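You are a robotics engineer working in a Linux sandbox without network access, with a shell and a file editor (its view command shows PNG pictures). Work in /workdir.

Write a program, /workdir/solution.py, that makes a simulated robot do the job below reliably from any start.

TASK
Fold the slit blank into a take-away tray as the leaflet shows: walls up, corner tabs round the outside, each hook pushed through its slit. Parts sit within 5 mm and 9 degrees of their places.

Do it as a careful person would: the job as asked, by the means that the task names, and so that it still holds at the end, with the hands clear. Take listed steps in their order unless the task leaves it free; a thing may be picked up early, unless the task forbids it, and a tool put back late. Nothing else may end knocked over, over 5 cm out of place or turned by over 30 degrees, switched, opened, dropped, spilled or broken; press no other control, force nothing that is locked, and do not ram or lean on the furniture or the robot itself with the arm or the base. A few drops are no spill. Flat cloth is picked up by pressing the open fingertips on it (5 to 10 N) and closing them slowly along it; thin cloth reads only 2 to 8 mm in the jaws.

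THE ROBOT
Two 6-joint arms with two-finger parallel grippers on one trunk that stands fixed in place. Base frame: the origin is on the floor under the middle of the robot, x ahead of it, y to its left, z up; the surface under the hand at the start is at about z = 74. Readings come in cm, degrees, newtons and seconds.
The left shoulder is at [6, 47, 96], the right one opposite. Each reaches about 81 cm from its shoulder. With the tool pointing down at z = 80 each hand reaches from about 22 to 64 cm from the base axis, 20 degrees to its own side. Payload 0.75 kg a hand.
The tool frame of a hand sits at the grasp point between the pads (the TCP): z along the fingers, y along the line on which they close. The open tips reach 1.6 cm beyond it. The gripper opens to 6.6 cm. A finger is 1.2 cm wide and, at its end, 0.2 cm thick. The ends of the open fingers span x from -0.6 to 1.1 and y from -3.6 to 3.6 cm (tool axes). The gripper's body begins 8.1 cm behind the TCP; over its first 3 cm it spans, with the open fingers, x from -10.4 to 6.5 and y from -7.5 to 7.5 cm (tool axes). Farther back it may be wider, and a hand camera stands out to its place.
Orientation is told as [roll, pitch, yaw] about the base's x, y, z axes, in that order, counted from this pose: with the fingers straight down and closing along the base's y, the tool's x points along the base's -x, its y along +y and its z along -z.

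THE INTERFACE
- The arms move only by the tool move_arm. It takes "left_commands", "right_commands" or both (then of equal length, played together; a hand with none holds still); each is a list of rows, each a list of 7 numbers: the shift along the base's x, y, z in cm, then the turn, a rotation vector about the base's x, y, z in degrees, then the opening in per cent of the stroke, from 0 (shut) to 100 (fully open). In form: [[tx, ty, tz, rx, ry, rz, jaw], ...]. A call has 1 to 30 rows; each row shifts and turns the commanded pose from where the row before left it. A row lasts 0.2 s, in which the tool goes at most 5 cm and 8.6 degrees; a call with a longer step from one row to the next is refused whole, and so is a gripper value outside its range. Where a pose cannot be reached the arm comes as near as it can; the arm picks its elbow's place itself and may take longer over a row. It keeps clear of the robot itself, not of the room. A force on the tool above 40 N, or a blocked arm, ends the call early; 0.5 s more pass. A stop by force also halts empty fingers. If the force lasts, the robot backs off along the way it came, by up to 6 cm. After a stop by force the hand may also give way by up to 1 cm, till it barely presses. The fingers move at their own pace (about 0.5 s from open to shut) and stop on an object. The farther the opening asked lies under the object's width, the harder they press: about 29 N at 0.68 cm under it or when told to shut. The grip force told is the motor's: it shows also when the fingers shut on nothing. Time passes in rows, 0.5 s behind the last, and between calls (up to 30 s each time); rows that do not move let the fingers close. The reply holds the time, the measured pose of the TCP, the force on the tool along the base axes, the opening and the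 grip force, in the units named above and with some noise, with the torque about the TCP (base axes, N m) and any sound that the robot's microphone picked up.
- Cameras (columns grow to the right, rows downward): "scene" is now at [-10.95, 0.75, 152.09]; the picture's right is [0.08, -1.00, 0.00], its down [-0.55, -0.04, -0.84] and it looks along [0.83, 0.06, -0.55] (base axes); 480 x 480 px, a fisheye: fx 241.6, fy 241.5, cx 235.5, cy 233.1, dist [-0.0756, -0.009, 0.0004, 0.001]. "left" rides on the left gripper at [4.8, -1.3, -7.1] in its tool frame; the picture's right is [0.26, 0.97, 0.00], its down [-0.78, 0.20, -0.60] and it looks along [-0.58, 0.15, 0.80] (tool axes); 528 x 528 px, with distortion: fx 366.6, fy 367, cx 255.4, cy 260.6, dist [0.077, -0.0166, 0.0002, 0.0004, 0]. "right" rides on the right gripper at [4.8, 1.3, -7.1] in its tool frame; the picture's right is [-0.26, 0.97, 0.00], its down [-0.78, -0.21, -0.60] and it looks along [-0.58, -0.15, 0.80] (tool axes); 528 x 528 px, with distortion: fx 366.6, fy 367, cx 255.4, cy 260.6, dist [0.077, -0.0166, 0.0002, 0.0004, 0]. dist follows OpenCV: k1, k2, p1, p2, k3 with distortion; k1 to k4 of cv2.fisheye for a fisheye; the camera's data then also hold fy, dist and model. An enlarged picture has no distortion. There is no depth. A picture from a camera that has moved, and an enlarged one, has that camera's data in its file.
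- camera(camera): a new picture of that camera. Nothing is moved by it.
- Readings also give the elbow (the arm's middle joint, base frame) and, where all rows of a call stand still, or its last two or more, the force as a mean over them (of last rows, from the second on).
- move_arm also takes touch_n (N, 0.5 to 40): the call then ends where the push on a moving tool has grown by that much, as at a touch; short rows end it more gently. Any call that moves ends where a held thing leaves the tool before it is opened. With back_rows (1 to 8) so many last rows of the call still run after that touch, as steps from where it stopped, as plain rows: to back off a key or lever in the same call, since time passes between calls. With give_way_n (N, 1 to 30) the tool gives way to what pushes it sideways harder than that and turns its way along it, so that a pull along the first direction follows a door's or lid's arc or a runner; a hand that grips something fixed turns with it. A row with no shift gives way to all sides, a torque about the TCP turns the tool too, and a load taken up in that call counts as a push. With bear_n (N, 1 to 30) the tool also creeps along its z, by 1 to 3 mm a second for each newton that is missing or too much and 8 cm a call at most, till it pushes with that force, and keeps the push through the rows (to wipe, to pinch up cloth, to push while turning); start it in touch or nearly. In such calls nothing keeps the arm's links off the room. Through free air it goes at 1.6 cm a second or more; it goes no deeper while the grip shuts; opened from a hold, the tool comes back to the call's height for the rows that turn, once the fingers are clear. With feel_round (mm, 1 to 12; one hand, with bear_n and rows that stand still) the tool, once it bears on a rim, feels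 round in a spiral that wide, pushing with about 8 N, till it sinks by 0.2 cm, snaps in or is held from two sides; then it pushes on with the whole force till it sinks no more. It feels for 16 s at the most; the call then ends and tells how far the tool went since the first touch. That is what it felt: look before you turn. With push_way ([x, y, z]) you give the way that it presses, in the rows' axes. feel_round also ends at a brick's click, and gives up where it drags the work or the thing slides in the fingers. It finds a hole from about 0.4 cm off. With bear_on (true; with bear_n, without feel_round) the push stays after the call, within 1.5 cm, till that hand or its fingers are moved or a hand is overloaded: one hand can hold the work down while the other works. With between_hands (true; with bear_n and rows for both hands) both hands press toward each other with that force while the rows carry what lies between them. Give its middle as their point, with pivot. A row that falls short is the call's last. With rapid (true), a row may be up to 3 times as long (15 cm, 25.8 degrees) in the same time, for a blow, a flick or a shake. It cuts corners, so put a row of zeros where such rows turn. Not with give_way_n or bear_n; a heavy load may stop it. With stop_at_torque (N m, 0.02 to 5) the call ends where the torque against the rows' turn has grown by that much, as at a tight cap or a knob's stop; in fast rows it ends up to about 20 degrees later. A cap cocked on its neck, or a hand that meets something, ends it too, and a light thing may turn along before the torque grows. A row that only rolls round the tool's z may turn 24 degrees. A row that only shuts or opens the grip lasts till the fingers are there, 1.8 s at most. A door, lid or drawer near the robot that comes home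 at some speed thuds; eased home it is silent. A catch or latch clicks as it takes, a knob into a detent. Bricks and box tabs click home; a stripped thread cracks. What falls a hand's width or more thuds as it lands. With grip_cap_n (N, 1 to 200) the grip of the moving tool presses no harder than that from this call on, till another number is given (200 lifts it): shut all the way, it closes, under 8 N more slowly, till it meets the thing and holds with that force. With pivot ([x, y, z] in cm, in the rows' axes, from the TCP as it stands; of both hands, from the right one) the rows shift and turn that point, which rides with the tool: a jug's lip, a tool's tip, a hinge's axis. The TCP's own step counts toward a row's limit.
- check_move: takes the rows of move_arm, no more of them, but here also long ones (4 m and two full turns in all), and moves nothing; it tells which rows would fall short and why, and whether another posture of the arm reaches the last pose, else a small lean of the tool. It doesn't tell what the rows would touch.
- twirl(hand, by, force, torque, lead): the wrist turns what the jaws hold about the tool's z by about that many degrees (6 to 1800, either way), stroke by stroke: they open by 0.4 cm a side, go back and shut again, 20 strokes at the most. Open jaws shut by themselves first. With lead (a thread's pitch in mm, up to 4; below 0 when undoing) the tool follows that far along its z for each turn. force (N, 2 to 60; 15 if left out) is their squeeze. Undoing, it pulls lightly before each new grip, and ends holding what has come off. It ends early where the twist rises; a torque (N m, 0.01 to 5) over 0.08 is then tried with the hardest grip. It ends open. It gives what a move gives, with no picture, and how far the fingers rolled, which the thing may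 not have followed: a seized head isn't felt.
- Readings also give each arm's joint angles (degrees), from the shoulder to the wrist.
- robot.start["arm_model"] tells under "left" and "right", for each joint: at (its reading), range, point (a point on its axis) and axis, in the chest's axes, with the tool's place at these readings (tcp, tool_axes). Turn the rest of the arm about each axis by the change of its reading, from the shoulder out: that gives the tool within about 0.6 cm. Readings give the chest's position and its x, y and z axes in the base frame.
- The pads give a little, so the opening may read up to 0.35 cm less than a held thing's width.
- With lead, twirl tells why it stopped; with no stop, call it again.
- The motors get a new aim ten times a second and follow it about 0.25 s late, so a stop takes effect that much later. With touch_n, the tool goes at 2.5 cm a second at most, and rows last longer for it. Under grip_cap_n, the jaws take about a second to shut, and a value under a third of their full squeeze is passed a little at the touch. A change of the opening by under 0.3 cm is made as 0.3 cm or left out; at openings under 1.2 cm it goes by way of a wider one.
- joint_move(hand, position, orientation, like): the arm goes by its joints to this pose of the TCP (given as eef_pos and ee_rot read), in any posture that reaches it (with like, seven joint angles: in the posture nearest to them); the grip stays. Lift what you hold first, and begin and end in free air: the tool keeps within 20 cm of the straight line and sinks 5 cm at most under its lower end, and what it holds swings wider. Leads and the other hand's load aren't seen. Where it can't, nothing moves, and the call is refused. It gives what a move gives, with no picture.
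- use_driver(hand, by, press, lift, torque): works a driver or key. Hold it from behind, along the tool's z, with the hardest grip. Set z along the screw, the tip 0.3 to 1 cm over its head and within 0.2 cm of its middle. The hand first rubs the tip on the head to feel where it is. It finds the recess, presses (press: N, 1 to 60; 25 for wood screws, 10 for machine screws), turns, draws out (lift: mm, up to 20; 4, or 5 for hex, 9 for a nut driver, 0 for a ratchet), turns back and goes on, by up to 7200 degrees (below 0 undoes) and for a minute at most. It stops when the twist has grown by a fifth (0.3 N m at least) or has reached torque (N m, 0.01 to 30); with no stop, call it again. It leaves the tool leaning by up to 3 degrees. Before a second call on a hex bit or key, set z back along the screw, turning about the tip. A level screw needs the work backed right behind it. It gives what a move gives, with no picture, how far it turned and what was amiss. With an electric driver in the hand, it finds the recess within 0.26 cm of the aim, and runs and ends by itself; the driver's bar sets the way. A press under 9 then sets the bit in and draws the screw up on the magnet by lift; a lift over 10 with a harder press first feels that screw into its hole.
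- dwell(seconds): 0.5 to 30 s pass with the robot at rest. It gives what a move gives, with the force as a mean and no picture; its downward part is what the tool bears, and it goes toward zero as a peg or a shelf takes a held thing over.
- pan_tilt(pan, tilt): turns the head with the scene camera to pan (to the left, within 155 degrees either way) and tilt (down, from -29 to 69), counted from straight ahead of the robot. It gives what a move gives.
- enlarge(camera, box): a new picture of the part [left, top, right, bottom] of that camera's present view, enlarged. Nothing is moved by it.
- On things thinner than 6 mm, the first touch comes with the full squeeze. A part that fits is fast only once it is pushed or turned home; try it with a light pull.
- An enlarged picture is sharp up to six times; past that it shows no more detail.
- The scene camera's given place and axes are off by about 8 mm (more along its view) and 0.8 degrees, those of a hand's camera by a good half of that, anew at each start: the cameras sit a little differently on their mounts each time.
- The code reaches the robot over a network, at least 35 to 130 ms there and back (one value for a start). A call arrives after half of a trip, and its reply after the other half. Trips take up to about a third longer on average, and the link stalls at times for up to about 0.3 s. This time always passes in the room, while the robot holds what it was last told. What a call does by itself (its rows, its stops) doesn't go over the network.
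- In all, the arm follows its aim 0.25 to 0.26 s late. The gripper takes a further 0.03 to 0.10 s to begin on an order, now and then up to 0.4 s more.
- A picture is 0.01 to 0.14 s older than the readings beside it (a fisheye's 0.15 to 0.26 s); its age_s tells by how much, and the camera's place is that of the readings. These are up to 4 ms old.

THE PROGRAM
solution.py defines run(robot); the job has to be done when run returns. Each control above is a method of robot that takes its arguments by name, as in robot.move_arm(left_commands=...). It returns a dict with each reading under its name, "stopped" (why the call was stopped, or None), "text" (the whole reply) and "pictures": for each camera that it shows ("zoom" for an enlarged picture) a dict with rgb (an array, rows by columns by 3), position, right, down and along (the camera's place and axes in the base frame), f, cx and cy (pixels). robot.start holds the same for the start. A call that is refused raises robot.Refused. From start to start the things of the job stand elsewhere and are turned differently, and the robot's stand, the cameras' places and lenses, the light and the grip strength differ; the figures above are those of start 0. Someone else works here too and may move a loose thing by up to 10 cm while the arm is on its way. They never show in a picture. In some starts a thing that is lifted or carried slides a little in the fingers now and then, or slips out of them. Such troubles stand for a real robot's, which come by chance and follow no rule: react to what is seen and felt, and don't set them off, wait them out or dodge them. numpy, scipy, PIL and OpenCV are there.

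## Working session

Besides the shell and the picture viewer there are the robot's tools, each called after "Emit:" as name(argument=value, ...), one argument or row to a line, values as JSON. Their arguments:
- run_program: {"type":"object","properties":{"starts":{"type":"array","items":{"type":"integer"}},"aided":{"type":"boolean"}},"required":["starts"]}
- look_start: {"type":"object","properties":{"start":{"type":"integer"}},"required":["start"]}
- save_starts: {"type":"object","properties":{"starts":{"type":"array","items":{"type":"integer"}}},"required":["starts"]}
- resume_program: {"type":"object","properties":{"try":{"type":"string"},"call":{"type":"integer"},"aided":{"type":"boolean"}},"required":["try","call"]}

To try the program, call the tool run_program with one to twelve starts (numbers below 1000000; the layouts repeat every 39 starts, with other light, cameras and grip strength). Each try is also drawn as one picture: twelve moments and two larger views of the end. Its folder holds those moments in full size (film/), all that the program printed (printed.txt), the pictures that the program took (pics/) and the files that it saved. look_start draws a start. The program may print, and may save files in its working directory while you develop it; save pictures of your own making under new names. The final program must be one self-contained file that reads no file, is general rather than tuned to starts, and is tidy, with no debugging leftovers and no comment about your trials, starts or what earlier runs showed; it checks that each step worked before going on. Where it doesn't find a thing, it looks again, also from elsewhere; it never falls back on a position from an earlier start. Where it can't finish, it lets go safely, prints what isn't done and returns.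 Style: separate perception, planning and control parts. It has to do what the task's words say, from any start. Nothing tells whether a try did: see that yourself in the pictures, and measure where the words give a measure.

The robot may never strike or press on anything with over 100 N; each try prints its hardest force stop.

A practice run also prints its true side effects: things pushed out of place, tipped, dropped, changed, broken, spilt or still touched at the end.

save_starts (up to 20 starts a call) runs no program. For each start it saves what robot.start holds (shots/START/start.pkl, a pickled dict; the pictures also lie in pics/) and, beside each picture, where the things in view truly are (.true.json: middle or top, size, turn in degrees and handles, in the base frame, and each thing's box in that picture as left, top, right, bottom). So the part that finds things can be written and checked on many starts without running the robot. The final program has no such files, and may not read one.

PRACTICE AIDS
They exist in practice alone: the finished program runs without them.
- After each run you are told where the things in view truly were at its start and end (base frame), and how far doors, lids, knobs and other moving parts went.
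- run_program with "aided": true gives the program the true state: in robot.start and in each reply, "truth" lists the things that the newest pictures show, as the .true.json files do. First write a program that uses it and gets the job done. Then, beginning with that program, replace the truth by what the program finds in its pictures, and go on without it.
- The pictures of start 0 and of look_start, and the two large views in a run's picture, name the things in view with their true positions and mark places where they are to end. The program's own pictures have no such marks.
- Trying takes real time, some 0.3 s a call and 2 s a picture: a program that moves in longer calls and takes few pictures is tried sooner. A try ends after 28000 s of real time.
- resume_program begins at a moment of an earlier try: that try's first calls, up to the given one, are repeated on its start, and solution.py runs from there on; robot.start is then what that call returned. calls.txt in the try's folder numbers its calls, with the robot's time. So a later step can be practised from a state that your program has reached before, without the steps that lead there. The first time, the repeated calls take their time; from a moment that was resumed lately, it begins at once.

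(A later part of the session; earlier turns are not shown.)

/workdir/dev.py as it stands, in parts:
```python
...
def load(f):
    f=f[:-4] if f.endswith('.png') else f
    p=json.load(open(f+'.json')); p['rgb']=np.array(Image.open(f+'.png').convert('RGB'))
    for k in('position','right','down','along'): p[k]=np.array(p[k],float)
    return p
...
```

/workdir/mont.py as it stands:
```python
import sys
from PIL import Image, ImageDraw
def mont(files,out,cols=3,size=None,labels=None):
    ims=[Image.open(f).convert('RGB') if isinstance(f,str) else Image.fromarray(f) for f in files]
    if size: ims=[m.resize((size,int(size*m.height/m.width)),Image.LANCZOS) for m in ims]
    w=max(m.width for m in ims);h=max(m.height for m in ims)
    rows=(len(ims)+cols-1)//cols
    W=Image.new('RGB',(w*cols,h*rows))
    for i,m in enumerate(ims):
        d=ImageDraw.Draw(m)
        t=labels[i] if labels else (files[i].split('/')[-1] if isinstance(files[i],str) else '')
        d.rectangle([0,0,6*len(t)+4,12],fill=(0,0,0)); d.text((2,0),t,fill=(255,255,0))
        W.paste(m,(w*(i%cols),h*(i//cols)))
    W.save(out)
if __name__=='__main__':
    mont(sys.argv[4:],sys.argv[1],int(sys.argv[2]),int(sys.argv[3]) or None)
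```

```bash
cd /workdir; cat src/d_fit.py src/e_ctrl.py
```

```text
# ---------------------------------------------------------------- perception: the blank's edges

class Outline:
    """Points on the blank's cut edges, and which of them a camera can see."""

    def __init__(self):
        points, normals, owner, weight = [], [], [], []
        for index, panel in enumerate(PANELS.values()):
            for a, b in panel.cut:
                length = np.linalg.norm(b - a)
                count = int(max(3, length / (0.16 if length < 3.5 else 0.4)))
                margin = min(0.25, 0.13 / length)
                for share in np.linspace(margin, 1 - margin, count):
                    points.append([*(a + share * (b - a)), CARD / 2])
                    normals.append([(b - a)[1] / length, -(b - a)[0] / length, 0])
                    owner.append(index)
        self.points, self.normals, self.owner = np.array(points), np.array(normals), np.array(owner)

    def placed(self, frames, points, owner):
        T = np.array(list(frames.values()))[owner]
        return np.einsum("nij,nj->ni", T[:, :3, :3], points) + T[:, :3, 3]

    def turned(self, frames, vectors, owner):
        return np.einsum("nij,nj->ni", np.array(list(frames.values()))[owner, :3, :3], vectors)

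    @staticmethod
    def first_hit(frames, eye, targets, skip):
        """For rays from the eye through the targets: the nearest panel hit, and at what share of the way."""
        nearest, which = np.full(len(targets), np.inf), np.full(len(targets), -1)
        for index, (name, panel) in enumerate(PANELS.items()):
            back = inverse(frames[name])
            start = apply(back, eye)
            ray = apply(back, targets) - start
            share = (CARD / 2 - start[2]) / np.where(np.abs(ray[:, 2]) < 1e-9, 1e-9, ray[:, 2])
            spot = start[:2] + share[:, None] * ray[:, :2]
            crossings = np.zeros(len(targets), int)
            for ring in panel.rings:
                a, b = ring[:, None], np.roll(ring, -1, axis=0)[:, None]
                spans = (a[..., 1] > spot[:, 1]) != (b[..., 1] > spot[:, 1])
                rise = np.where(spans, b[..., 1] - a[..., 1], 1)
                crossings += (spans & (spot[:, 0] < a[..., 0] + (spot[:, 1] - a[..., 1]) / rise
                                       * (b[..., 0] - a[..., 0]))).sum(axis=0)
            hit = (crossings % 2 == 1) & (share > 0) & (share < nearest) & (skip != index)
            nearest[hit], which[hit] = share[hit], index
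        return nearest, which


OUTLINE = Outline()


class Belief:
    """What is known of the blank (pose, crease angles) and of the errors in the robot's readings.

    One Gaussian over all of it; each picture narrows it by fitting the blank's cut edges.
    """
    PLACE, ANGLES = np.arange(0, 6), np.arange(6, 18)
    ERRORS = {"left": np.arange(18, 24), "right": np.arange(24, 30), "scene": np.arange(30, 36)}
    JOINT_DOUBT = vec(0.6, 0.8, 0.8, 1.5, 1.5, 2.5)

    def __init__(self, kinematics):
        self.kinematics = kinematics
        self.mounts = {}
        self.x = np.zeros(36)
        self.P = np.diag(np.r_[3, 3, 0.3, 0.02, 0.02, 6, np.full(12, 0.3), self.JOINT_DOUBT, self.JOINT_DOUBT,
                               0.6, 0.6, 0.8, 0.6, 0.6, 0.6]**2)

    def blank(self, x=None):
        x = self.x if x is None else x
        return pose(from_rotvec((x[3], x[4], 0)) @ turn(UP, x[5]), x[:3])

    def index(self, flap):
        return self.ANGLES[FLAPS.index(flap)]

    def angle(self, flap):
        return self.x[self.index(flap)]

    def frames(self, x=None):
        x = self.x if x is None else x
        T = self.blank(x)
        return {name: T @ frame for name, frame in fold(x[self.ANGLES]).items()}

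    def tool(self, hand, joints, x=None):
        x = self.x if x is None else x
        return self.kinematics[hand].forward(joints + x[self.ERRORS[hand]])

    def camera(self, source, picture, joints, x=None):
        x = self.x if x is None else x
        if source == "scene":
            return nudged(picture.pose, x[self.ERRORS["scene"]])
        return self.tool(source, joints, x) @ self.mounts[source]

    def loosen(self, indices, doubt):
        self.P[indices, indices] += np.square(doubt)

    def forget(self, indices, values, doubt):
        self.x[indices] = values
        self.P[indices, :] = 0
        self.P[:, indices] = 0
        self.P[indices, indices] = np.square(doubt)


class EdgeFit:
    """Fits a belief to one picture."""

    def __init__(self, belief, picture, source, joints=None):
        self.belief, self.picture, self.source, self.joints = belief, picture, source, joints
        self.free = np.r_[belief.PLACE, belief.ANGLES, belief.ERRORS[source]]
        self.dark = cv2.dilate((cv2.GaussianBlur(picture.rgb.max(axis=2), (0, 0), 1.5) < 52).astype(np.uint8),
                               np.ones((5, 5), np.uint8)).astype(np.float32)

    def project(self, x, points, owner):
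        camera = self.belief.camera(self.source, self.picture, self.joints, x)
        return self.picture.pixels(apply(inverse(camera), OUTLINE.placed(self.belief.frames(x), points, owner)))

    def edges(self, x, border=4):
        """The edge points in view: place on their panels, pixels, pixel normals, and whether card lies behind."""
        frames = self.belief.frames(x)
        camera = self.belief.camera(self.source, self.picture, self.joints, x)
        eye = camera[:3, 3]
        world = OUTLINE.placed(frames, OUTLINE.points, OUTLINE.owner)
        keep = np.flatnonzero(self.picture.inside(self.picture.pixels(apply(inverse(camera), world)), border))
        world, points, flat, owner = world[keep], OUTLINE.points[keep], OUTLINE.normals[keep], OUTLINE.owner[keep]
        outward = OUTLINE.turned(frames, flat, owner)
        face = OUTLINE.turned(frames, np.tile(UP, (len(keep), 1)), owner)
        tangent = np.cross(face, outward)
        ray = world - eye
        ray /= np.linalg.norm(ray, axis=1)[:, None]
        across = np.cross(tangent, ray)
        length = np.linalg.norm(across, axis=1)
        across *= (np.sign((across * outward).sum(axis=1)) / (length + 1e-9))[:, None]
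        rim = np.sign((across * face).sum(axis=1))
        cut_seen = (outward * ray).sum(axis=1) < 0
        points = points + np.outer(rim * np.where(cut_seen, 0.25, 0.5) * CARD, UP)
        world = OUTLINE.placed(frames, points, owner)
        covered = np.zeros(len(keep), bool)
        behind = np.zeros(len(keep), int)
        for offset in (-0.08, 0.1, 0.2):
            share, _ = OUTLINE.first_hit(frames, eye, world + offset * across, owner)
            covered |= share < 0.998
            behind += np.isfinite(share) & (offset > 0)
        uv = self.picture.pixels(apply(inverse(camera), world))
        along = self.picture.pixels(apply(inverse(camera), world + 0.01 * tangent)) - uv
        out = self.picture.pixels(apply(inverse(camera), world + 0.01 * across)) - uv
        normal = np.c_[-along[:, 1], along[:, 0]] / (np.linalg.norm(along, axis=1)[:, None] + 1e-9)
        normal *= np.sign((normal * out).sum(axis=1))[:, None]
        good = ~covered & (length > 0.3) & (behind != 1)
        return points[good], owner[good], uv[good], normal[good], behind[good] == 2

    def jacobian(self, x, points, owner, uv):
        J = np.zeros((len(uv), 2, len(x)))
        for k in self.free:
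            moved = x.copy()
            moved[k] += 0.01
            J[:, :, k] = (self.project(moved, points, owner) - uv) / 0.01
        return J

    def rough(self, x, rng):
        """A search through the belief's range for the state whose outline has card inside and table outside."""
        P = self.belief.P
        points, owner, uv, normal, on_card = self.edges(x, border=-30)
        points, owner, uv, normal = points[~on_card], owner[~on_card], uv[~on_card], normal[~on_card]
        if len(uv) < 10:
            return x, 4.0
        J = self.jacobian(x, points, owner, uv)
        root = np.linalg.cholesky(P + 1e-10 * np.eye(len(x)))
        _, size, ways = np.linalg.svd((J @ root).reshape(-1, len(x)), full_matrices=False)
        size = size / np.sqrt(len(uv))
        ways = ways[:max(1, int((size > 1.0).sum()))]
        moves = (J @ root @ ways.T).astype(np.float32)
        mean, spread = np.zeros(len(ways)), np.eye(len(ways)) * 1.4
        width = size[0]
        last = self.picture.size - 1
        for _ in range(8):
            blur = float(np.clip(width / 3, 1.5, 8))
            smooth = cv2.GaussianBlur(self.picture.brown, (0, 0), blur)
            lit = cv2.GaussianBlur(self.dark, (0, 0), blur / 2) < 0.2
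            gx, gy = (np.pad(-blur * np.gradient(smooth, axis=a)[1:-1, 1:-1], 1) * lit for a in (1, 0))
            tries = mean + rng.standard_normal((700, len(ways))) @ spread.T
            at = np.clip(np.rint(uv[:, :, None] + moves @ tries.T.astype(np.float32)), 0, last).astype(int)
            step = gx[at[:, 1], at[:, 0]] * normal[:, :1] + gy[at[:, 1], at[:, 0]] * normal[:, 1:]
            score = np.clip(step / 0.08, -1, 1).sum(axis=0) - 0.5 * (tries**2).sum(axis=1)
            best = tries[np.argsort(-score)[:35]]
            mean = best.mean(axis=0)
            spread = np.linalg.cholesky(1.5 * np.atleast_2d(np.cov(best.T)) + 1e-8 * np.eye(len(ways)))
            width = np.sqrt(np.square(moves @ spread).sum() / len(uv))
            if width < 2.5:
                break
        return x + root @ ways.T @ mean, width

    def match(self, uv, normal, on_card, reach):
        """Offset along each normal to the nearest fitting edge, and whether there is one."""
        colour, offsets = steps_along(self.picture.brown, uv, normal, reach)
        shade, _ = steps_along(np.log(self.picture.grey + 10), uv, normal, reach)
        score = np.where(on_card[:, None], np.abs(shade) / 0.07, colour / 0.035)
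        near = np.exp(-0.5 * (offsets / reach)**2)
        offset, _ = best_step(np.minimum(score, 3 + 0.3 * score) * near, offsets)
        height = score[np.arange(len(uv)), np.abs(offsets - offset[:, None]).argmin(axis=1)]
        spot = uv + offset[:, None] * normal
        lit = (sample(self.dark, spot) < 0.5) & self.picture.inside(spot)
        return offset, (height > 1) & lit, sample(self.dark, uv) < 0.5

    def run(self, seed=0):
        belief = self.belief
        x, width = self.rough(belief.x.copy(), np.random.default_rng(seed))
        information = np.linalg.inv(belief.P)
        H = information
        for reach in (np.clip(3 * width, 8, 20), 8, 6, 4, 3, 3):
            points, owner, uv, normal, on_card = self.edges(x)
            if len(uv) < 10:
                self.share, self.count = 0.0, 0
                return self
            offset, found, lit = self.match(uv, normal, on_card, reach)
            J = np.einsum("nik,ni->nk", self.jacobian(x, points, owner, uv), normal)
            trust = found * np.where(on_card, 0.4, 1.0) / 2.0**2
            change = np.zeros(len(x))
            for _ in range(6):
                weight = trust / (1 + ((offset - J @ change) / (reach / 4))**2)
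                H = (J.T * weight) @ J + information
                change = np.linalg.solve(H, (J.T * weight) @ offset - information @ (x - belief.x))
            x = x + change
        self.x, self.P = x, np.linalg.inv(H)
        self.owner, self.on_card, self.lit, self.uv = owner, on_card, lit, uv
        self.hit = found & (np.abs(offset - J @ change) < 1.5)
        self.count = int(self.hit.sum())
        self.share = (self.hit & ~on_card).sum() / max(1, (lit & ~on_card).sum())
        return self

    def accept(self):
        self.belief.x, self.belief.P = self.x, (self.P + self.P.T) / 2


# ---------------------------------------------------------------- control

class Trouble(Exception):
    """A step could not be done."""


class Arm:
    """One arm's readings and command, with the play that friction leaves between the two."""
    PLAY = vec(0.18, 0.75, 0.45, 0.22, 0.25, 0.15)      # degrees
    STIFFNESS = vec(1.1, 4.2, 4.2, 3.0, 3.0, 3.0)       # N m per degree

    def __init__(self, start, hand):
        self.hand, self.kinematics = hand, Kinematics(start, hand)
        self.joints = np.delete(start[hand + "_joint angles"], 2)
        self.read(start)
        self.aim, self.goal = self.joints.copy(), self.joints.copy()
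        self.lag, self.play = np.zeros(6), self.PLAY.copy()
        self.heading, self.load = np.zeros(6), np.zeros(6)
        self.jaw = 100.0

    def read(self, reply):
        self.pose = read_pose(reply, self.hand)
        told = np.delete(reply[self.hand + "_joint angles"], 2)
        solved = self.kinematics.solve(self.pose, told)
        self.joints = told if solved is None or np.abs(solved - told).max() > 1.5 else solved
        self.opening = reply[self.hand + "_opening"]
        self.force = np.array(reply[self.hand + "_wrist_force"])

    def load_for(self, force, point):
        """By how much the aims must lie beyond the joints for this point of the tool to push with this force."""
        T, points, axes = self.kinematics.chain(self.joints)
        return np.cross(axes, apply(T, point) - points) @ force / 100 / self.STIFFNESS

    def aims_for(self, path, load, free):
        """Joint aims that lead the joints through these angles in spite of their play."""
        aims, at, before = [], self.joints if free else self.goal, self.heading
        loaded = (np.abs(load) > 0.5 * self.PLAY) & (np.arange(6) != 1)
        self.heading = np.where(loaded & (np.abs(load) > np.abs(self.load) + 0.2 * self.PLAY), np.sign(load), self.heading)
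        for k, joints in enumerate(path):
            against = loaded & ((joints - at) * load < 0) & (self.heading * load > 0)
            moving = np.abs(joints - at) > np.where(against, 0.6 * self.PLAY, 0.1 * self.PLAY**0.5)
            self.heading = np.where(moving, np.sign(joints - at), self.heading)
            at = np.where(moving, joints, at)
            aims.append(at + self.lag + self.heading * self.play + self.load + (load - self.load) * (k + 1) / len(path))
        self.load, self.reversed, self.goal = load, self.heading != before, at
        return aims

    def learn(self, before, gain=0.7):
        """After a move that nothing held up: how far each joint came to rest from where it was sent."""
        miss = self.goal - self.joints
        near = np.abs(self.goal - before).max() < 3
        play = np.clip(self.play + 0.5 * gain * miss * self.heading * (self.reversed & near), 0.5 * self.PLAY, 1.5 * self.PLAY)
        self.lag += gain * miss - (play - self.play) * self.heading
        self.play = play


class Rig:
    """Moves the hands to true poses, as far as the belief knows the readings' errors."""

    def __init__(self, robot):
        self.robot = robot
        self.arms = {hand: Arm(robot.start, hand) for hand in HANDS}
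        self.belief = Belief({hand: arm.kinematics for hand, arm in self.arms.items()})
        self.reply = robot.start
        self.sounds = []

    def tool(self, hand):
        return self.belief.tool(hand, self.arms[hand].joints)

    def joints_for(self, hand, T, near=None):
        arm = self.arms[hand]
        joints = arm.kinematics.solve(T, arm.joints if near is None else near)
        if joints is None:
            raise Trouble("the %s hand cannot reach" % hand)
        return joints - self.belief.x[self.belief.ERRORS[hand]]

    def take(self, reply):
        self.reply = reply
        for arm in self.arms.values():
            arm.read(reply)
        return reply

    def rows(self, hand, aims, jaws):
        arm = self.arms[hand]
        poses = [arm.kinematics.forward(q) for q in [arm.aim] + aims]
        return [[*map(float, difference(b, a)), float(jaw)] for a, b, jaw in zip(poses, poses[1:], jaws)]

    def send(self, aims, jaws, **options):
        """Plays joint aims (lists of equal length by hand); tells whether they ran to their end."""
        count = len(next(iter(aims.values())))
        for first in range(0, count, 30):
            part = slice(first, first + 30)
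            commands = {hand + "_commands": self.rows(hand, aims[hand][part], jaws[hand][part]) for hand in aims}
            reply = self.take(self.robot.move_arm(**commands, **options))
            cut = bool(reply["stopped"]) or "out of reach" in reply["text"]
            for hand in aims:
                arm = self.arms[hand]
                arm.aim, arm.jaw = aims[hand][part][-1], jaws[hand][part][-1]
                if cut:
                    arm.aim, arm.goal, arm.load = arm.joints.copy(), arm.joints.copy(), np.zeros(6)
            if cut:
                print("CUT", reply["stopped"], [l for l in reply["text"].split("\n") if "reach" in l])
                return False
        return True

    def follow(self, hand, poses, opening=None, speed=2.5, spin=6.0, free=True, force=(0, 0, 0), point=TIP, **options):
        """Leads the tool through these poses, at most so many cm and degrees a row."""
        arm = self.arms[hand]
        at, path = self.tool(hand) if free else self.belief.tool(hand, arm.goal), []
        for T in poses:
            d = difference(T, at)
            count = int(max(1, np.ceil(np.linalg.norm(d[:3]) / speed), np.ceil(np.linalg.norm(d[3:]) / spin)))
            for k in range(1, count + 1):
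                path.append(self.joints_for(hand, between(at, T, k / count), path[-1] if path else None))
            at = T
        jaw = arm.jaw if opening is None else np.clip(100 * opening / STROKE, 0, 100)
        before = arm.joints
        done = self.send({hand: arm.aims_for(path, arm.load_for(force, point), free)}, {hand: [jaw] * len(path)}, **options)
        if done and free:
            arm.learn(before)
        return done

    def settle(self, hand, T, within=0.08, tries=5, **options):
        for _ in range(tries):
            self.follow(hand, [T], **options)
            miss = apply(self.tool(hand), TIP) - apply(T, TIP)
            if np.linalg.norm(miss) < within:
                break
        return miss

    def shift(self, hand, step, count=1, **options):
        """Shifts the command itself, without regard to play: for pressing and letting up."""
        arm = self.arms[hand]
        T = arm.kinematics.forward(arm.aim)
        aims = [arm.kinematics.solve(nudged(T, np.r_[np.asarray(step) * k / count, 0, 0, 0]), arm.aim)
                for k in range(1, count + 1)]
        return self.send({hand: aims}, {hand: [arm.jaw] * count}, **options)

    def grip(self, hand, opening, **options):
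        arm = self.arms[hand]
        return self.send({hand: [arm.aim]}, {hand: [float(np.clip(100 * opening / STROKE, 0, 100))]}, **options)

    def rest(self, seconds=0.5):
        self.take(self.robot.dwell(seconds=seconds))
```

```bash
cd /workdir; cat exp_common.py e7.py v.sh build.sh
```

```text
import pickle
from PIL import Image, ImageDraw
np.set_printoptions(precision=2,suppress=True,linewidth=200)
def overlay(fit):
    im=fit.picture.rgb.copy()
    if not hasattr(fit,'uv'): return im
    for u,h,c,l in zip(fit.uv,fit.hit,fit.on_card,fit.lit):
        col=((0,255,255) if c else (0,255,0)) if h else ((255,0,0) if l else (120,120,120))
        cv2.circle(im,(int(u[0]*16),int(u[1]*16)),14,col,-1,cv2.LINE_AA,4)
    return im
def true_things(truth):
    return {t['name'][16:]:t for t in truth if t['name'].startswith('slit')}
def flap_of(name,t,B):
    p=apply(inverse(B),t['pivot']);sx,sy=int(np.sign(p[0])),int(np.sign(p[1]))
    return ('end',sx) if 'end wall' in name else ('side',sy) if 'side wall' in name else ('tab',sx,sy) if 'tab' in name else ('hook',sx,sy)
NAMES={}
for sx,a in((1,'right'),(-1,'left')):
    NAMES[a+' end wall']=('end',sx)
    for sy,b in((1,'back'),(-1,'front')):
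        NAMES[b+' side wall']=('side',sy);NAMES[f'{b} {a} corner tab']=('tab',sx,sy);NAMES[f'{b} {a} hook']=('hook',sx,sy)
SHORT={f:f[0][0].upper()+''.join('+' if k>0 else '-' for k in f[1:]) for f in FLAPS}
class Lab(Rig):
    def __init__(s,robot,start=None):
        super().__init__(robot);s.n=0;s.true={};s.place=None;s.log=[]
    def send(s,aims,jaws,**o):
        d=super().send(aims,jaws,**o)
        for h in aims:
            a=s.arms[h];s.log.append((h,d,a.aim.copy(),a.joints.copy(),a.force.copy(),np.array(s.reply[h+'_torque'])))
        return d
    def setup(s):
        st=s.robot.start
        for h in HANDS:
            p=Picture(st['pictures'][h]);s.belief.mounts[h]=find_camera_mount(p,inverse(read_pose(st,h))@p.pose,6.6)
        b=true_things(st['truth'])[''];yaw=b['yaw']-180*(b['yaw']>0)
        s.belief.forget(s.belief.PLACE,[*b['centre'][:2],74,0,0,yaw],[.05,.05,.02,.02,.02,.4])
        s.moved={h:s.arms[h].joints for h in HANDS}
    def note(s,r):
        T=true_things(r.get('truth',[]))
        if '' in T: s.place=(T['']['centre'],T['']['yaw'],T['']['tilt'])
        new={NAMES[k]:t['now'] for k,t in T.items() if k};s.true.update(new);s.new=new
    def tt(s): return ' '.join(f'{SHORT[f]}={a:.0f}' for f,a in s.new.items() if abs(a)>.5)+' '+str(s.place)
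    def save(s,im,t):
        im=Image.fromarray(im);d=ImageDraw.Draw(im);d.rectangle([0,12,6*len(t)+4,24],fill=(0,0,0));d.text((2,12),t,fill=(255,255,0));im.save(f'v{s.n:03d}.png');s.n+=1
    def look(s,h,tag='',fit=True,use_truth=True):
        r=s.robot.camera(camera=h);s.note(r);B=s.belief;p=Picture(r['pictures'][h]);q=s.arms[h].joints
        if not fit:
            tag and print(tag,s.tt());s.save(p.rgb,tag+' '+s.tt());return
        if use_truth:
            for f,a in s.new.items(): B.forget([B.index(f)],a,.5)
        d=np.abs(q-s.moved[h]).max();s.moved[h]=q
        Ji=np.linalg.inv(s.arms[h].kinematics.jacobian(q));k=min(1,.15+d/40);e=B.ERRORS[h]
        B.P[np.ix_(e,e)]+=Ji@np.diag((k*vec(.3,.3,.3,1,1,1))**2)@Ji.T
        T0=s.tool(h);F=EdgeFit(B,p,h,q).run()
        if F.count>40 and F.share>.5: F.accept()
        print(tag,h,F.count,'%.2f'%F.share,'corr',difference(s.tool(h),T0),'tip',s.tipb(h),s.tt())
        s.save(overlay(F),tag+' '+s.tt());return F
    def spy(s,P,tag='',half=22):
        if not hasattr(s,'scene'): s.scene=Picture(s.robot.camera(camera='scene')['pictures']['scene'])
        u,v=s.scene.pixels(apply(inverse(s.scene.pose),[P]))[0]
        r=s.robot.enlarge(camera='scene',box=[int(u-half),int(v-half),int(u+half),int(v+half)]);s.note(r)
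        print(tag,s.tt());s.save(r['pictures']['zoom']['rgb'],tag+' '+s.tt())
    def tipb(s,h,y=0): return apply(inverse(s.belief.blank())@s.tool(h),TIP+vec(0,y,0))
    def at(s,p,z,y,point=TIP):
        """tool pose in blank frame: point at p, tool z and y as given"""
        z=unit(z);y=unit(np.asarray(y,float)-z*np.dot(y,z));R=np.column_stack([np.cross(y,z),y,z])
        return s.belief.blank()@pose(R,np.asarray(p,float)-R@point)
    def dump(s,name='state.pkl'):
        B=s.belief
        pickle.dump(dict(x=B.x,P=B.P,mounts=B.mounts,arms={h:{k:v for k,v in a.__dict__.items() if k!='kinematics'} for h,a in s.arms.items()},moved=s.moved,log=s.log),open(name,'wb'))
S=lambda a:np.sin(np.radians(a));C=lambda a:np.cos(np.radians(a))
def press(L,h,force=17,step=.3,show=True):
    for k in range(12):
        L.shift(h,(0,0,-step),2)
        if L.arms[h].force[2]>force: break
    if show: print('press',k,L.tipb(h),L.arms[h].force)
class Scoop:
    """crease point c (blank frame), outward direction o, radius r"""
    def __init__(s,L,h,c,o,r,tilt,show=False):
        s.L,s.h,s.c,s.o,s.r,s.a,s.show=L,h,vec(*c),vec(*o),r,tilt,show
        s.side=np.cross(UP,s.o);s.z=-S(tilt)*s.o-C(tilt)*UP
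        s.sg=1 if h=='right' else -1
        s.y=-s.sg*s.o;s.pt=TIP+vec(0,-s.sg*3.3,0);s.arm=L.arms[h]
    def T(s,d,z,v=0): return s.L.at(s.c+d*s.o+z*UP+v*s.side,s.z,s.y,s.pt)
    def tip(s):
        p=apply(inverse(s.L.belief.blank())@s.L.tool(s.h),s.pt)-s.c
        return vec(p@s.o,p[2],p@s.side)
    def F(s,fd,fz): return s.L.belief.blank()[:3,:3]@(fd*s.o+fz*UP)
    def st(s,t):
        if s.show: print('   ',t,s.tip(),s.L.belief.blank()[:3,:3].T@s.arm.force)
    def go(s,d,z,v=0,fd=0,fz=0,**o): s.L.follow(s.h,[s.T(d,z,v)],force=s.F(fd,fz),point=s.pt,**o)
    def approach(s,gap=.3):
        L=s.L
        s.go(s.r+1.5,1.6,opening=6.6);L.rest();L.look(s.h)
        s.go(s.r+gap,.9);s.go(s.r+gap,.8);L.rest();L.look(s.h)
        s.go(s.r+gap,.6);s.go(s.r+gap,.45);s.st('over')
        z=s.tip()[1];low=z
        for k in range(12):
            z-=.12;p=s.tip();s.go(s.r+gap,z,free=False)
            if z<s.tip()[1]-.2 and p[1]-s.tip()[1]<.04: break
        s.st('down');s.z0=s.tip()[1]
    def engage(s,P):
        for f in (.6,1):
            s.go(s.r+.05,s.z0-.05,0,-P*f,-1,free=False,speed=.1);s.st('push')
        return s.tip()[0]>s.r-.3
    def state(s):
        d,z,v=s.tip();z-=s.z0;d+=s.r-s.r0
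        return np.degrees(np.arctan2(z,d)),np.hypot(z,d)
    def lift(s,P,top,step=.15,k=0,keep=False):
        if not keep: s.r0=s.tip()[0];s.t2=0
        A=s.arm
        for i in range(60):
            t,r=s.state()
            if r<s.r-.35 or t>s.t2+np.degrees(.6/s.r): return False
            if t>top: return True
            s.t2=t2=max(s.t2,t+np.degrees(step/s.r));T=k*t;z=s.tip()[1]
            s.go(s.r0-s.r+s.r*C(t2),s.z0+s.r*S(t2),0,-P*C(t)-T*S(t),-P*S(t)+T*C(t),free=False,speed=.1);s.st('lift %.0f/%.0f'%(t,t2))
            miss=s.z0+s.r*S(t2)-s.tip()[1]
            if miss>.04: A.lag[1]-=np.clip(miss*1.3,0,.25)
        return False
def hold(L,h,p,z,y,F=14):
    L.follow(h,[L.at((p[0],p[1],2),z,y)],opening=0)
    L.settle(h,L.at((p[0],p[1],.7),z,y),tries=3)
    zz=L.tipb(h)[2]
    for k in range(12):
        zz-=.2;b=L.tipb(h)[2];L.follow(h,[L.at((p[0],p[1],zz),z,y)],free=False)
        if zz<L.tipb(h)[2]-.25 and b-L.tipb(h)[2]<.05: break
    L.follow(h,[L.at((p[0],p[1],L.tipb(h)[2]),z,y)],free=False,force=(0,0,-F),speed=.1)
    A=L.arms[h]
    for k in range(4):
        if A.force[2]>F+2: break
        A.lag[1]+=(F+4-A.force[2])*.1;L.follow(h,[L.belief.tool(h,A.goal)],free=False,force=(0,0,-F))
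    print('hold',L.tipb(h),L.arms[h].force)
def run(robot):
    L=Lab(robot);L.setup()
    robot.pan_tilt(pan=-10,tilt=55)
    z=(S(20),0,-C(20))
    L.follow('left',[L.at((-13,-8,8),z,(0,1,0))]);L.rest();L.look('left')
    hold(L,'left',(-5,9),z,(0,1,0),16)
    L.belief.loosen([0,1,5],[.1,.1,.5])
    H=('hook',1,1);res=[];A=L.arms['right']
    for a,P in ((25,4),(25,7),(45,4),(45,7),(12,4),(12,7),(35,10),(35,2)):
        print('---',a,P)
        s=Scoop(L,'right',(18.51,12.9,0),(1,0,0),1.1,a,show=True)
        s.approach(.25)
        tang=unit(np.cross(UP,L.tool('right')[:3,3]-A.kinematics.shoulder));F=s.F(-P,0)
        T=s.T(s.r-.05,s.z0-.08)
        L.follow('right',[T],force=tang*(tang@F),point=s.pt,free=False,speed=.08);s.st('tang')
        L.follow('right',[T],force=F-2*UP,point=s.pt,free=False,speed=.08);s.st('full');L.look('right',fit=False);h=[L.true[H]]
        for zz in (.3,.45,.6):
            d0=s.tip()[0];zz0=s.tip()[1]-s.z0
            if zz==.3: A.lag[1]-=.2
            s.go(s.r-.05-1.1+np.sqrt(1.21-zz*zz),s.z0+zz,0,-P,0,free=False,speed=.3);s.st('lift');L.look('right',fit=False);h.append((round(s.tip()[1]-s.z0,2),L.true[H]))
            if s.tip()[0]<.3: break
            if s.tip()[1]-s.z0<zz-.08: A.lag[1]-=.2
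        s.go(3,1.5,free=False);L.look('right',fit=False)
        res.append((a,P,*h,L.true[H]))
        if L.true[H]>3:
            s.go(.7,1.6);s.go(.7,.1,fz=-8,free=False,speed=.2);s.go(.7,1.6,free=False)
    for r in res: print(*r)
#!/bin/bash
# usage: v.sh rundir cols size [first last]
d=$(ls -d runs/$1* | tail -1); f=$(ls $d/v*.png | sed -n "${4:-1},${5:-999}p"); python3 mont.py m0.png $2 $3 $f
#!/bin/bash
# usage: build.sh experiment.py
cat src/[a-z]_*.py > lib.py
cat lib.py "$@" > solution.py
```

```bash
cd /workdir; ./v.sh 023 6 300 1 48; ls runs/023_start33 | head -80; cat mont.py
```

```text
calls.txt
film
film.png
pics
printed.txt
solution.py
v000.png
v001.png
v002.png
v003.png
v004.png
v005.png
v006.png
v007.png
v008.png
v009.png
v010.png
v011.png
v012.png
v013.png
v014.png
v015.png
v016.png
v017.png
v018.png
v019.png
v020.png
v021.png
v022.png
v023.png
v024.png
v025.png
v026.png
v027.png
v028.png
v029.png
v030.png
v031.png
v032.png
v033.png
v034.png
v035.png
import sys
from PIL import Image, ImageDraw
def mont(files,out,cols=3,size=None,labels=None):
    ims=[Image.open(f).convert('RGB') if isinstance(f,str) else Image.fromarray(f) for f in files]
    if size: ims=[m.resize((size,int(size*m.height/m.width)),Image.LANCZOS) for m in ims]
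    w=max(m.width for m in ims);h=max(m.height for m in ims)
    rows=(len(ims)+cols-1)//cols
    W=Image.new('RGB',(w*cols,h*rows))
    for i,m in enumerate(ims):
        d=ImageDraw.Draw(m)
        t=labels[i] if labels else (files[i].split('/')[-1] if isinstance(files[i],str) else '')
        d.rectangle([0,0,6*len(t)+4,12],fill=(0,0,0)); d.text((2,0),t,fill=(255,255,0))
        W.paste(m,(w*(i%cols),h*(i//cols)))
    W.save(out)
if __name__=='__main__':
    mont(sys.argv[4:],sys.argv[1],int(sys.argv[2]),int(sys.argv[3]) or None)
```

View /workdir/m0.png

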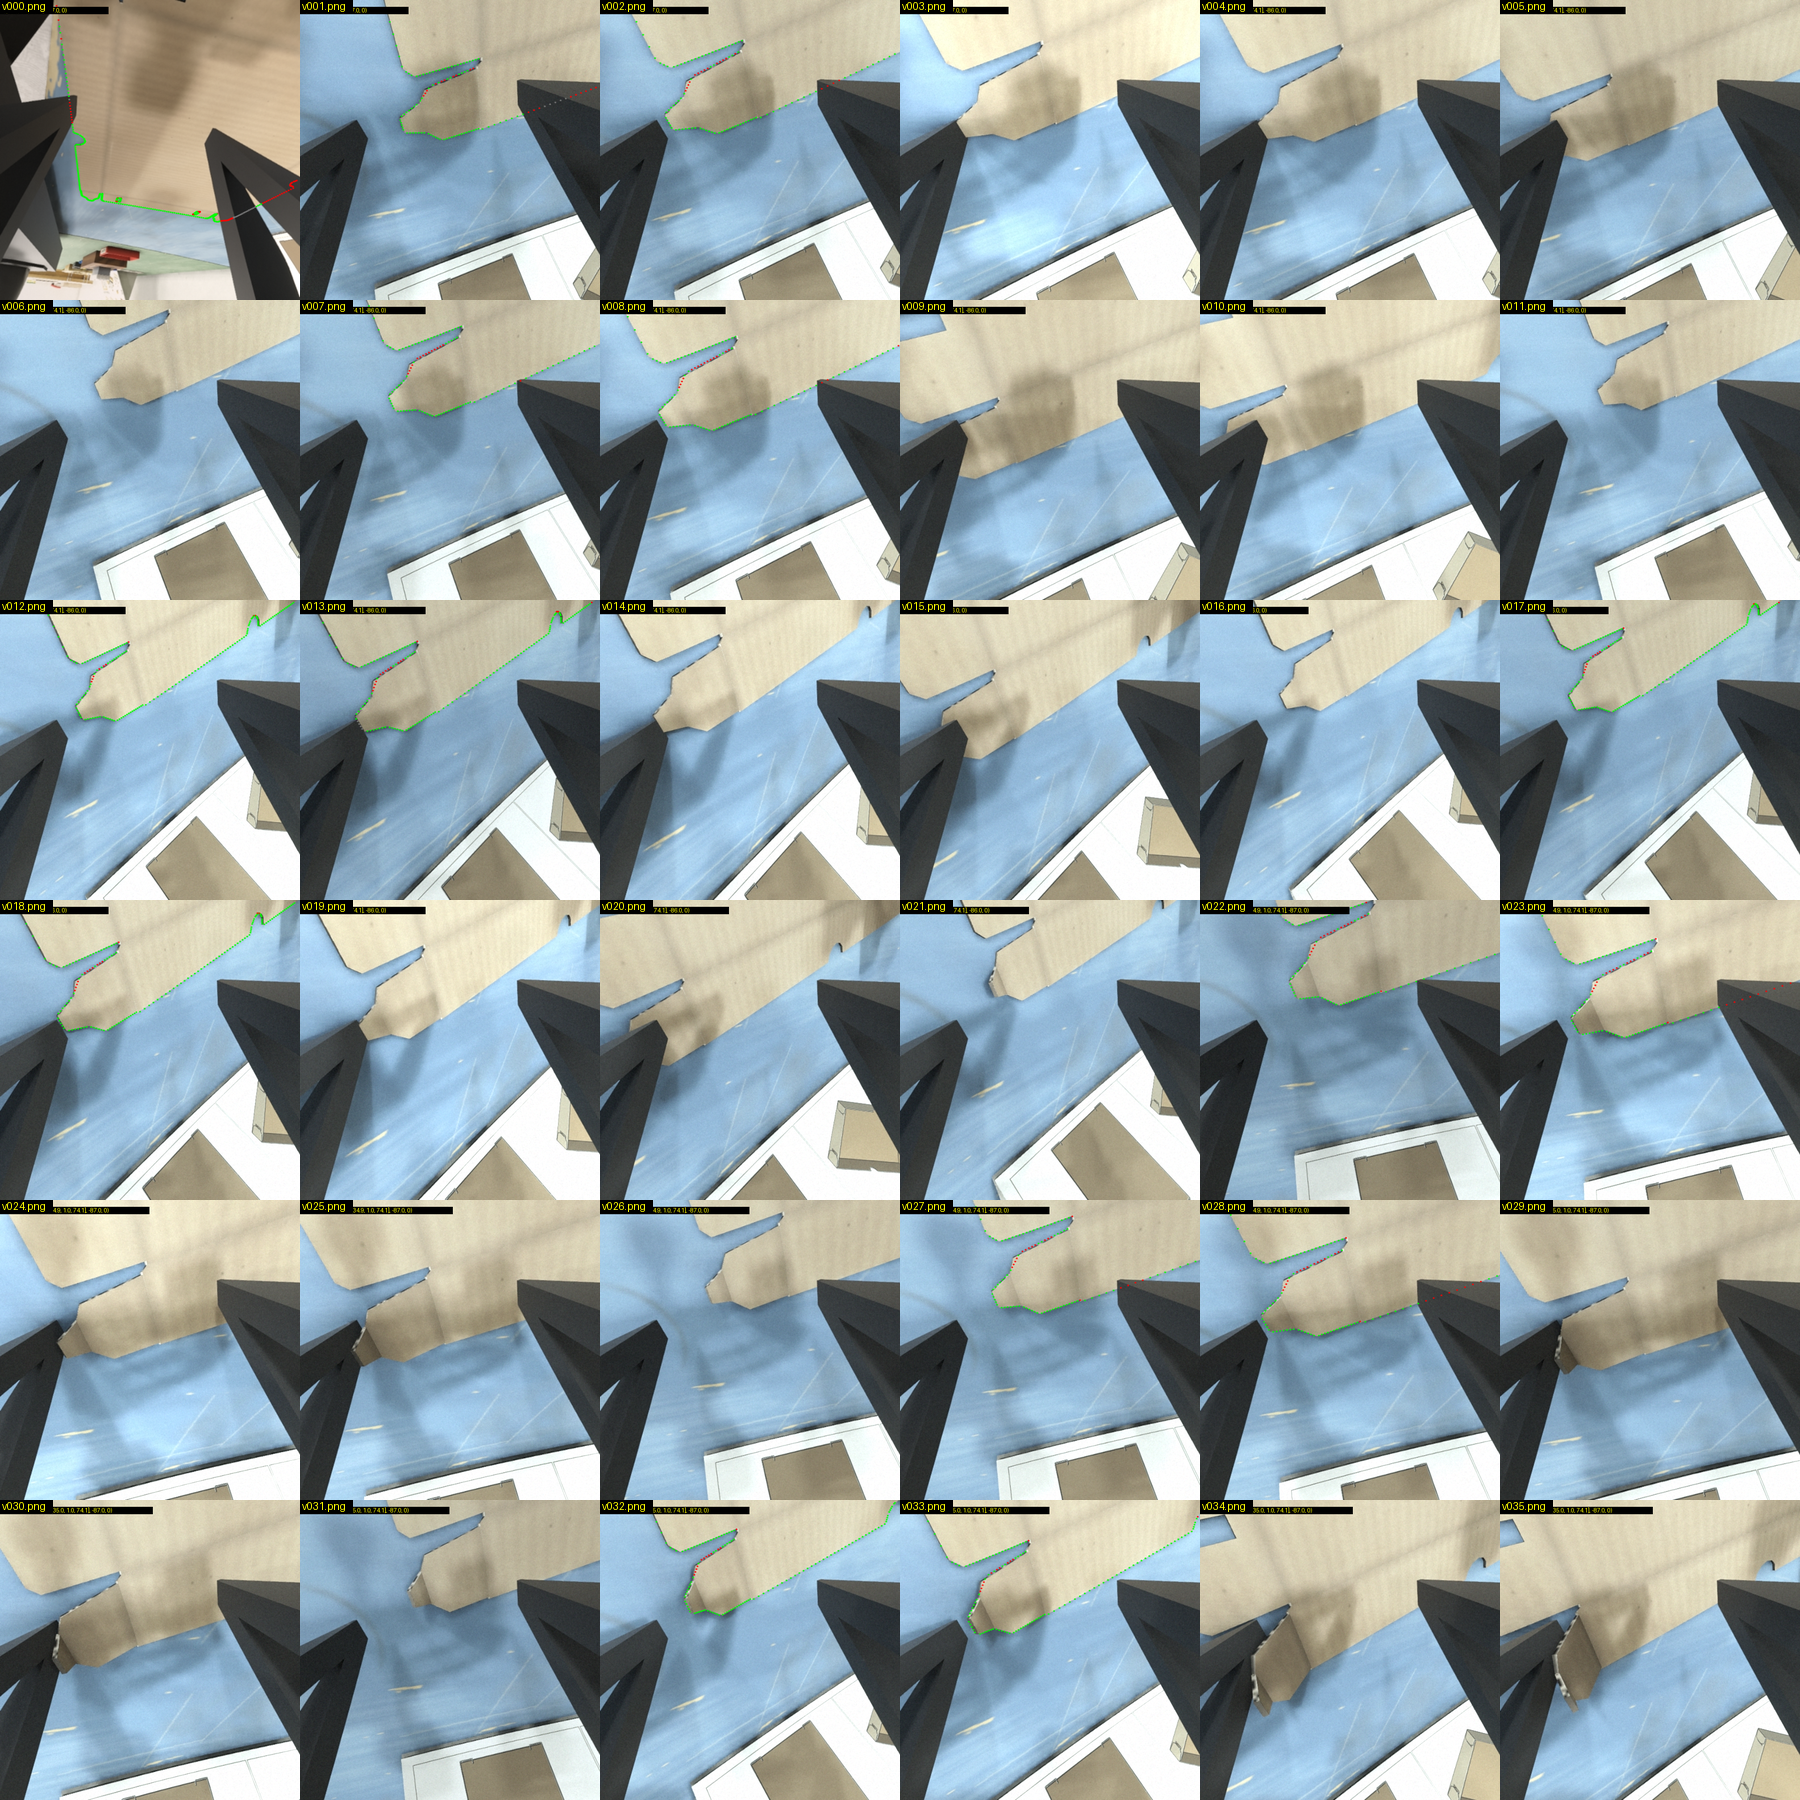

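View /workdir/start0/pics/000_scene.png

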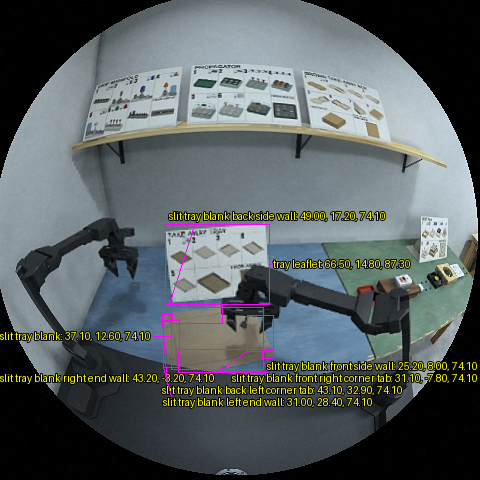

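```bash
cd /workdir; python3 - <<'E'
import json,glob,numpy as np
for s in range(39):
    T={}
    for f in glob.glob(f'shots/{s}/**/*.true.json',recursive=True):
        j=json.load(open(f))
        j=j if isinstance(j,list) else j.get('things',j)
        for t in j: T[t['name']]=t
    b=T.get('slit tray blank');l=T.get('tray leaflet')
    print(s,b and (b['centre'][:2],b['yaw']),l and (l['centre'][:2],l['yaw'],l['size']), [k for k in T if not k.startswith('slit') and k!='tray leaflet'])
print(json.dumps([t for t in T.values() if 'hook' in t['name']][:1]))
print(json.dumps([t for t in T.values() if 'wall' in t['name']][:1]))
E
```

```text
0 ([37.1, 12.6], -69.0) ([66.5, 14.8], -75.0, [42.0, 19.3, 26.5]) []
1 ([29.6, -2.6], -107.0) ([61.1, -18.7], -88.0, [42.0, 19.3, 26.5]) []
2 ([35.3, 4.4], -80.0) ([72.1, -5.3], -78.0, [42.0, 19.3, 26.5]) []
3 ([31.4, 0.0], -108.0) ([57.9, -21.7], -111.0, [42.0, 19.3, 26.5]) []
4 ([30.4, 0.1], -70.0) None []
5 ([28.1, 0.3], -79.0) ([58.6, 8.2], -91.0, [42.0, 19.3, 26.5]) []
6 ([34.8, 9.0], -94.0) ([71.4, 0.0], -72.0, [42.0, 19.3, 26.5]) []
7 ([37.9, -16.8], -122.0) ([66.6, -21.6], -124.0, [42.0, 19.3, 26.5]) []
8 ([42.9, 13.3], -101.0) None []
9 ([35.9, 8.7], -111.0) ([67.2, 18.8], -97.0, [42.0, 19.3, 26.5]) []
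10 ([37.5, -2.6], 88.0) ([67.3, -0.5], -86.0, [42.0, 19.3, 26.5]) []
11 ([38.3, -2.1], -88.0) ([66.1, -13.9], -110.0, [42.0, 19.3, 26.5]) []
12 ([32.7, 5.7], -92.0) None []
13 ([46.5, 6.8], -91.0) None []
14 ([28.9, 12.9], -95.0) ([64.3, 24.5], -107.0, [42.0, 19.3, 26.5]) []
15 ([31.5, 3.5], -94.0) ([59.5, -9.8], -88.0, [42.0, 19.3, 26.5]) []
16 ([35.8, 10.2], -62.0) ([67.4, 23.0], -78.0, [42.0, 19.3, 26.5]) []
17 ([35.0, -1.8], -116.0) ([58.6, -20.7], -100.0, [42.0, 19.3, 26.5]) []
18 ([37.3, 1.6], -82.0) ([66.2, -5.2], -84.0, [42.0, 19.3, 26.5]) []
19 ([40.6, 6.5], -106.0) None []
20 ([26.9, 10.9], -71.0) ([66.2, 18.6], -91.0, [42.0, 19.3, 26.5]) []
21 ([31.2, 15.1], -70.0) ([64.2, 12.0], -81.0, [42.0, 19.3, 26.5]) []
22 ([41.5, 1.9], -114.0) ([70.3, -3.4], -112.0, [42.0, 19.3, 26.5]) []
23 ([34.4, 6.0], -105.0) ([68.3, -1.0], -72.0, [42.0, 19.3, 26.5]) []
24 ([45.3, 0.8], -90.0) None []
25 ([38.0, -2.4], -79.0) ([68.9, -6.0], -96.0, [42.0, 19.3, 26.5]) []
26 ([29.4, 20.6], -83.0) ([58.3, 23.1], -81.0, [42.0, 19.3, 26.5]) []
27 ([39.6, 4.8], -121.0) ([71.4, -12.2], -81.0, [42.0, 19.3, 26.5]) []
28 ([36.2, -20.8], -110.0) ([65.2, -36.5], -137.0, [42.0, 19.3, 26.5]) []
29 ([29.7, -4.5], -121.0) ([69.7, -1.4], -120.0, [42.0, 19.3, 26.5]) []
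30 ([39.8, -0.1], -101.0) ([73.0, 6.2], -90.0, [42.0, 19.3, 26.5]) []
31 ([34.7, 5.6], -84.0) ([62.9, 3.8], -78.0, [42.0, 19.3, 26.5]) []
32 ([34.2, 7.1], -99.0) ([66.0, 3.2], -98.0, [42.0, 19.3, 26.5]) []
33 ([35.4, 0.9], -87.0) None []
34 ([39.9, 11.9], -76.0) ([69.4, 27.2], -95.0, [42.0, 19.3, 26.5]) []
35 ([41.0, 9.5], -109.0) ([73.6, 10.4], -98.0, [42.0, 19.3, 26.5]) []
36 ([28.7, 4.1], -81.0) ([66.9, 9.4], -70.0, [42.0, 19.3, 26.5]) []
37 ([37.6, -0.1], -117.0) ([73.5, -0.6], -119.0, [42.0, 19.3, 26.5]) []
38 ([42.7, 8.9], -99.0) None []
[{"name": "slit tray blank front left hook", "centre": [33.1, 29.8, 74.1], "moves": "turns", "axis": [0.99, -0.16, 0.0], "pivot": [33.0, 29.3, 74.1], "now": 0.0, "shut_open": [90.0, 0.0], "box": [298, 14, 317, 39]}]
[{"name": "slit tray blank right end wall", "centre": [39.9, -7.8, 74.1], "handles": [[39.7, -8.9, 74.1]], "moves": "turns", "axis": [-0.99, 0.16, 0.0], "pivot": [40.2, -6.0, 74.1], "now": 0.0, "shut_open": [90.0, 0.0]}]
```

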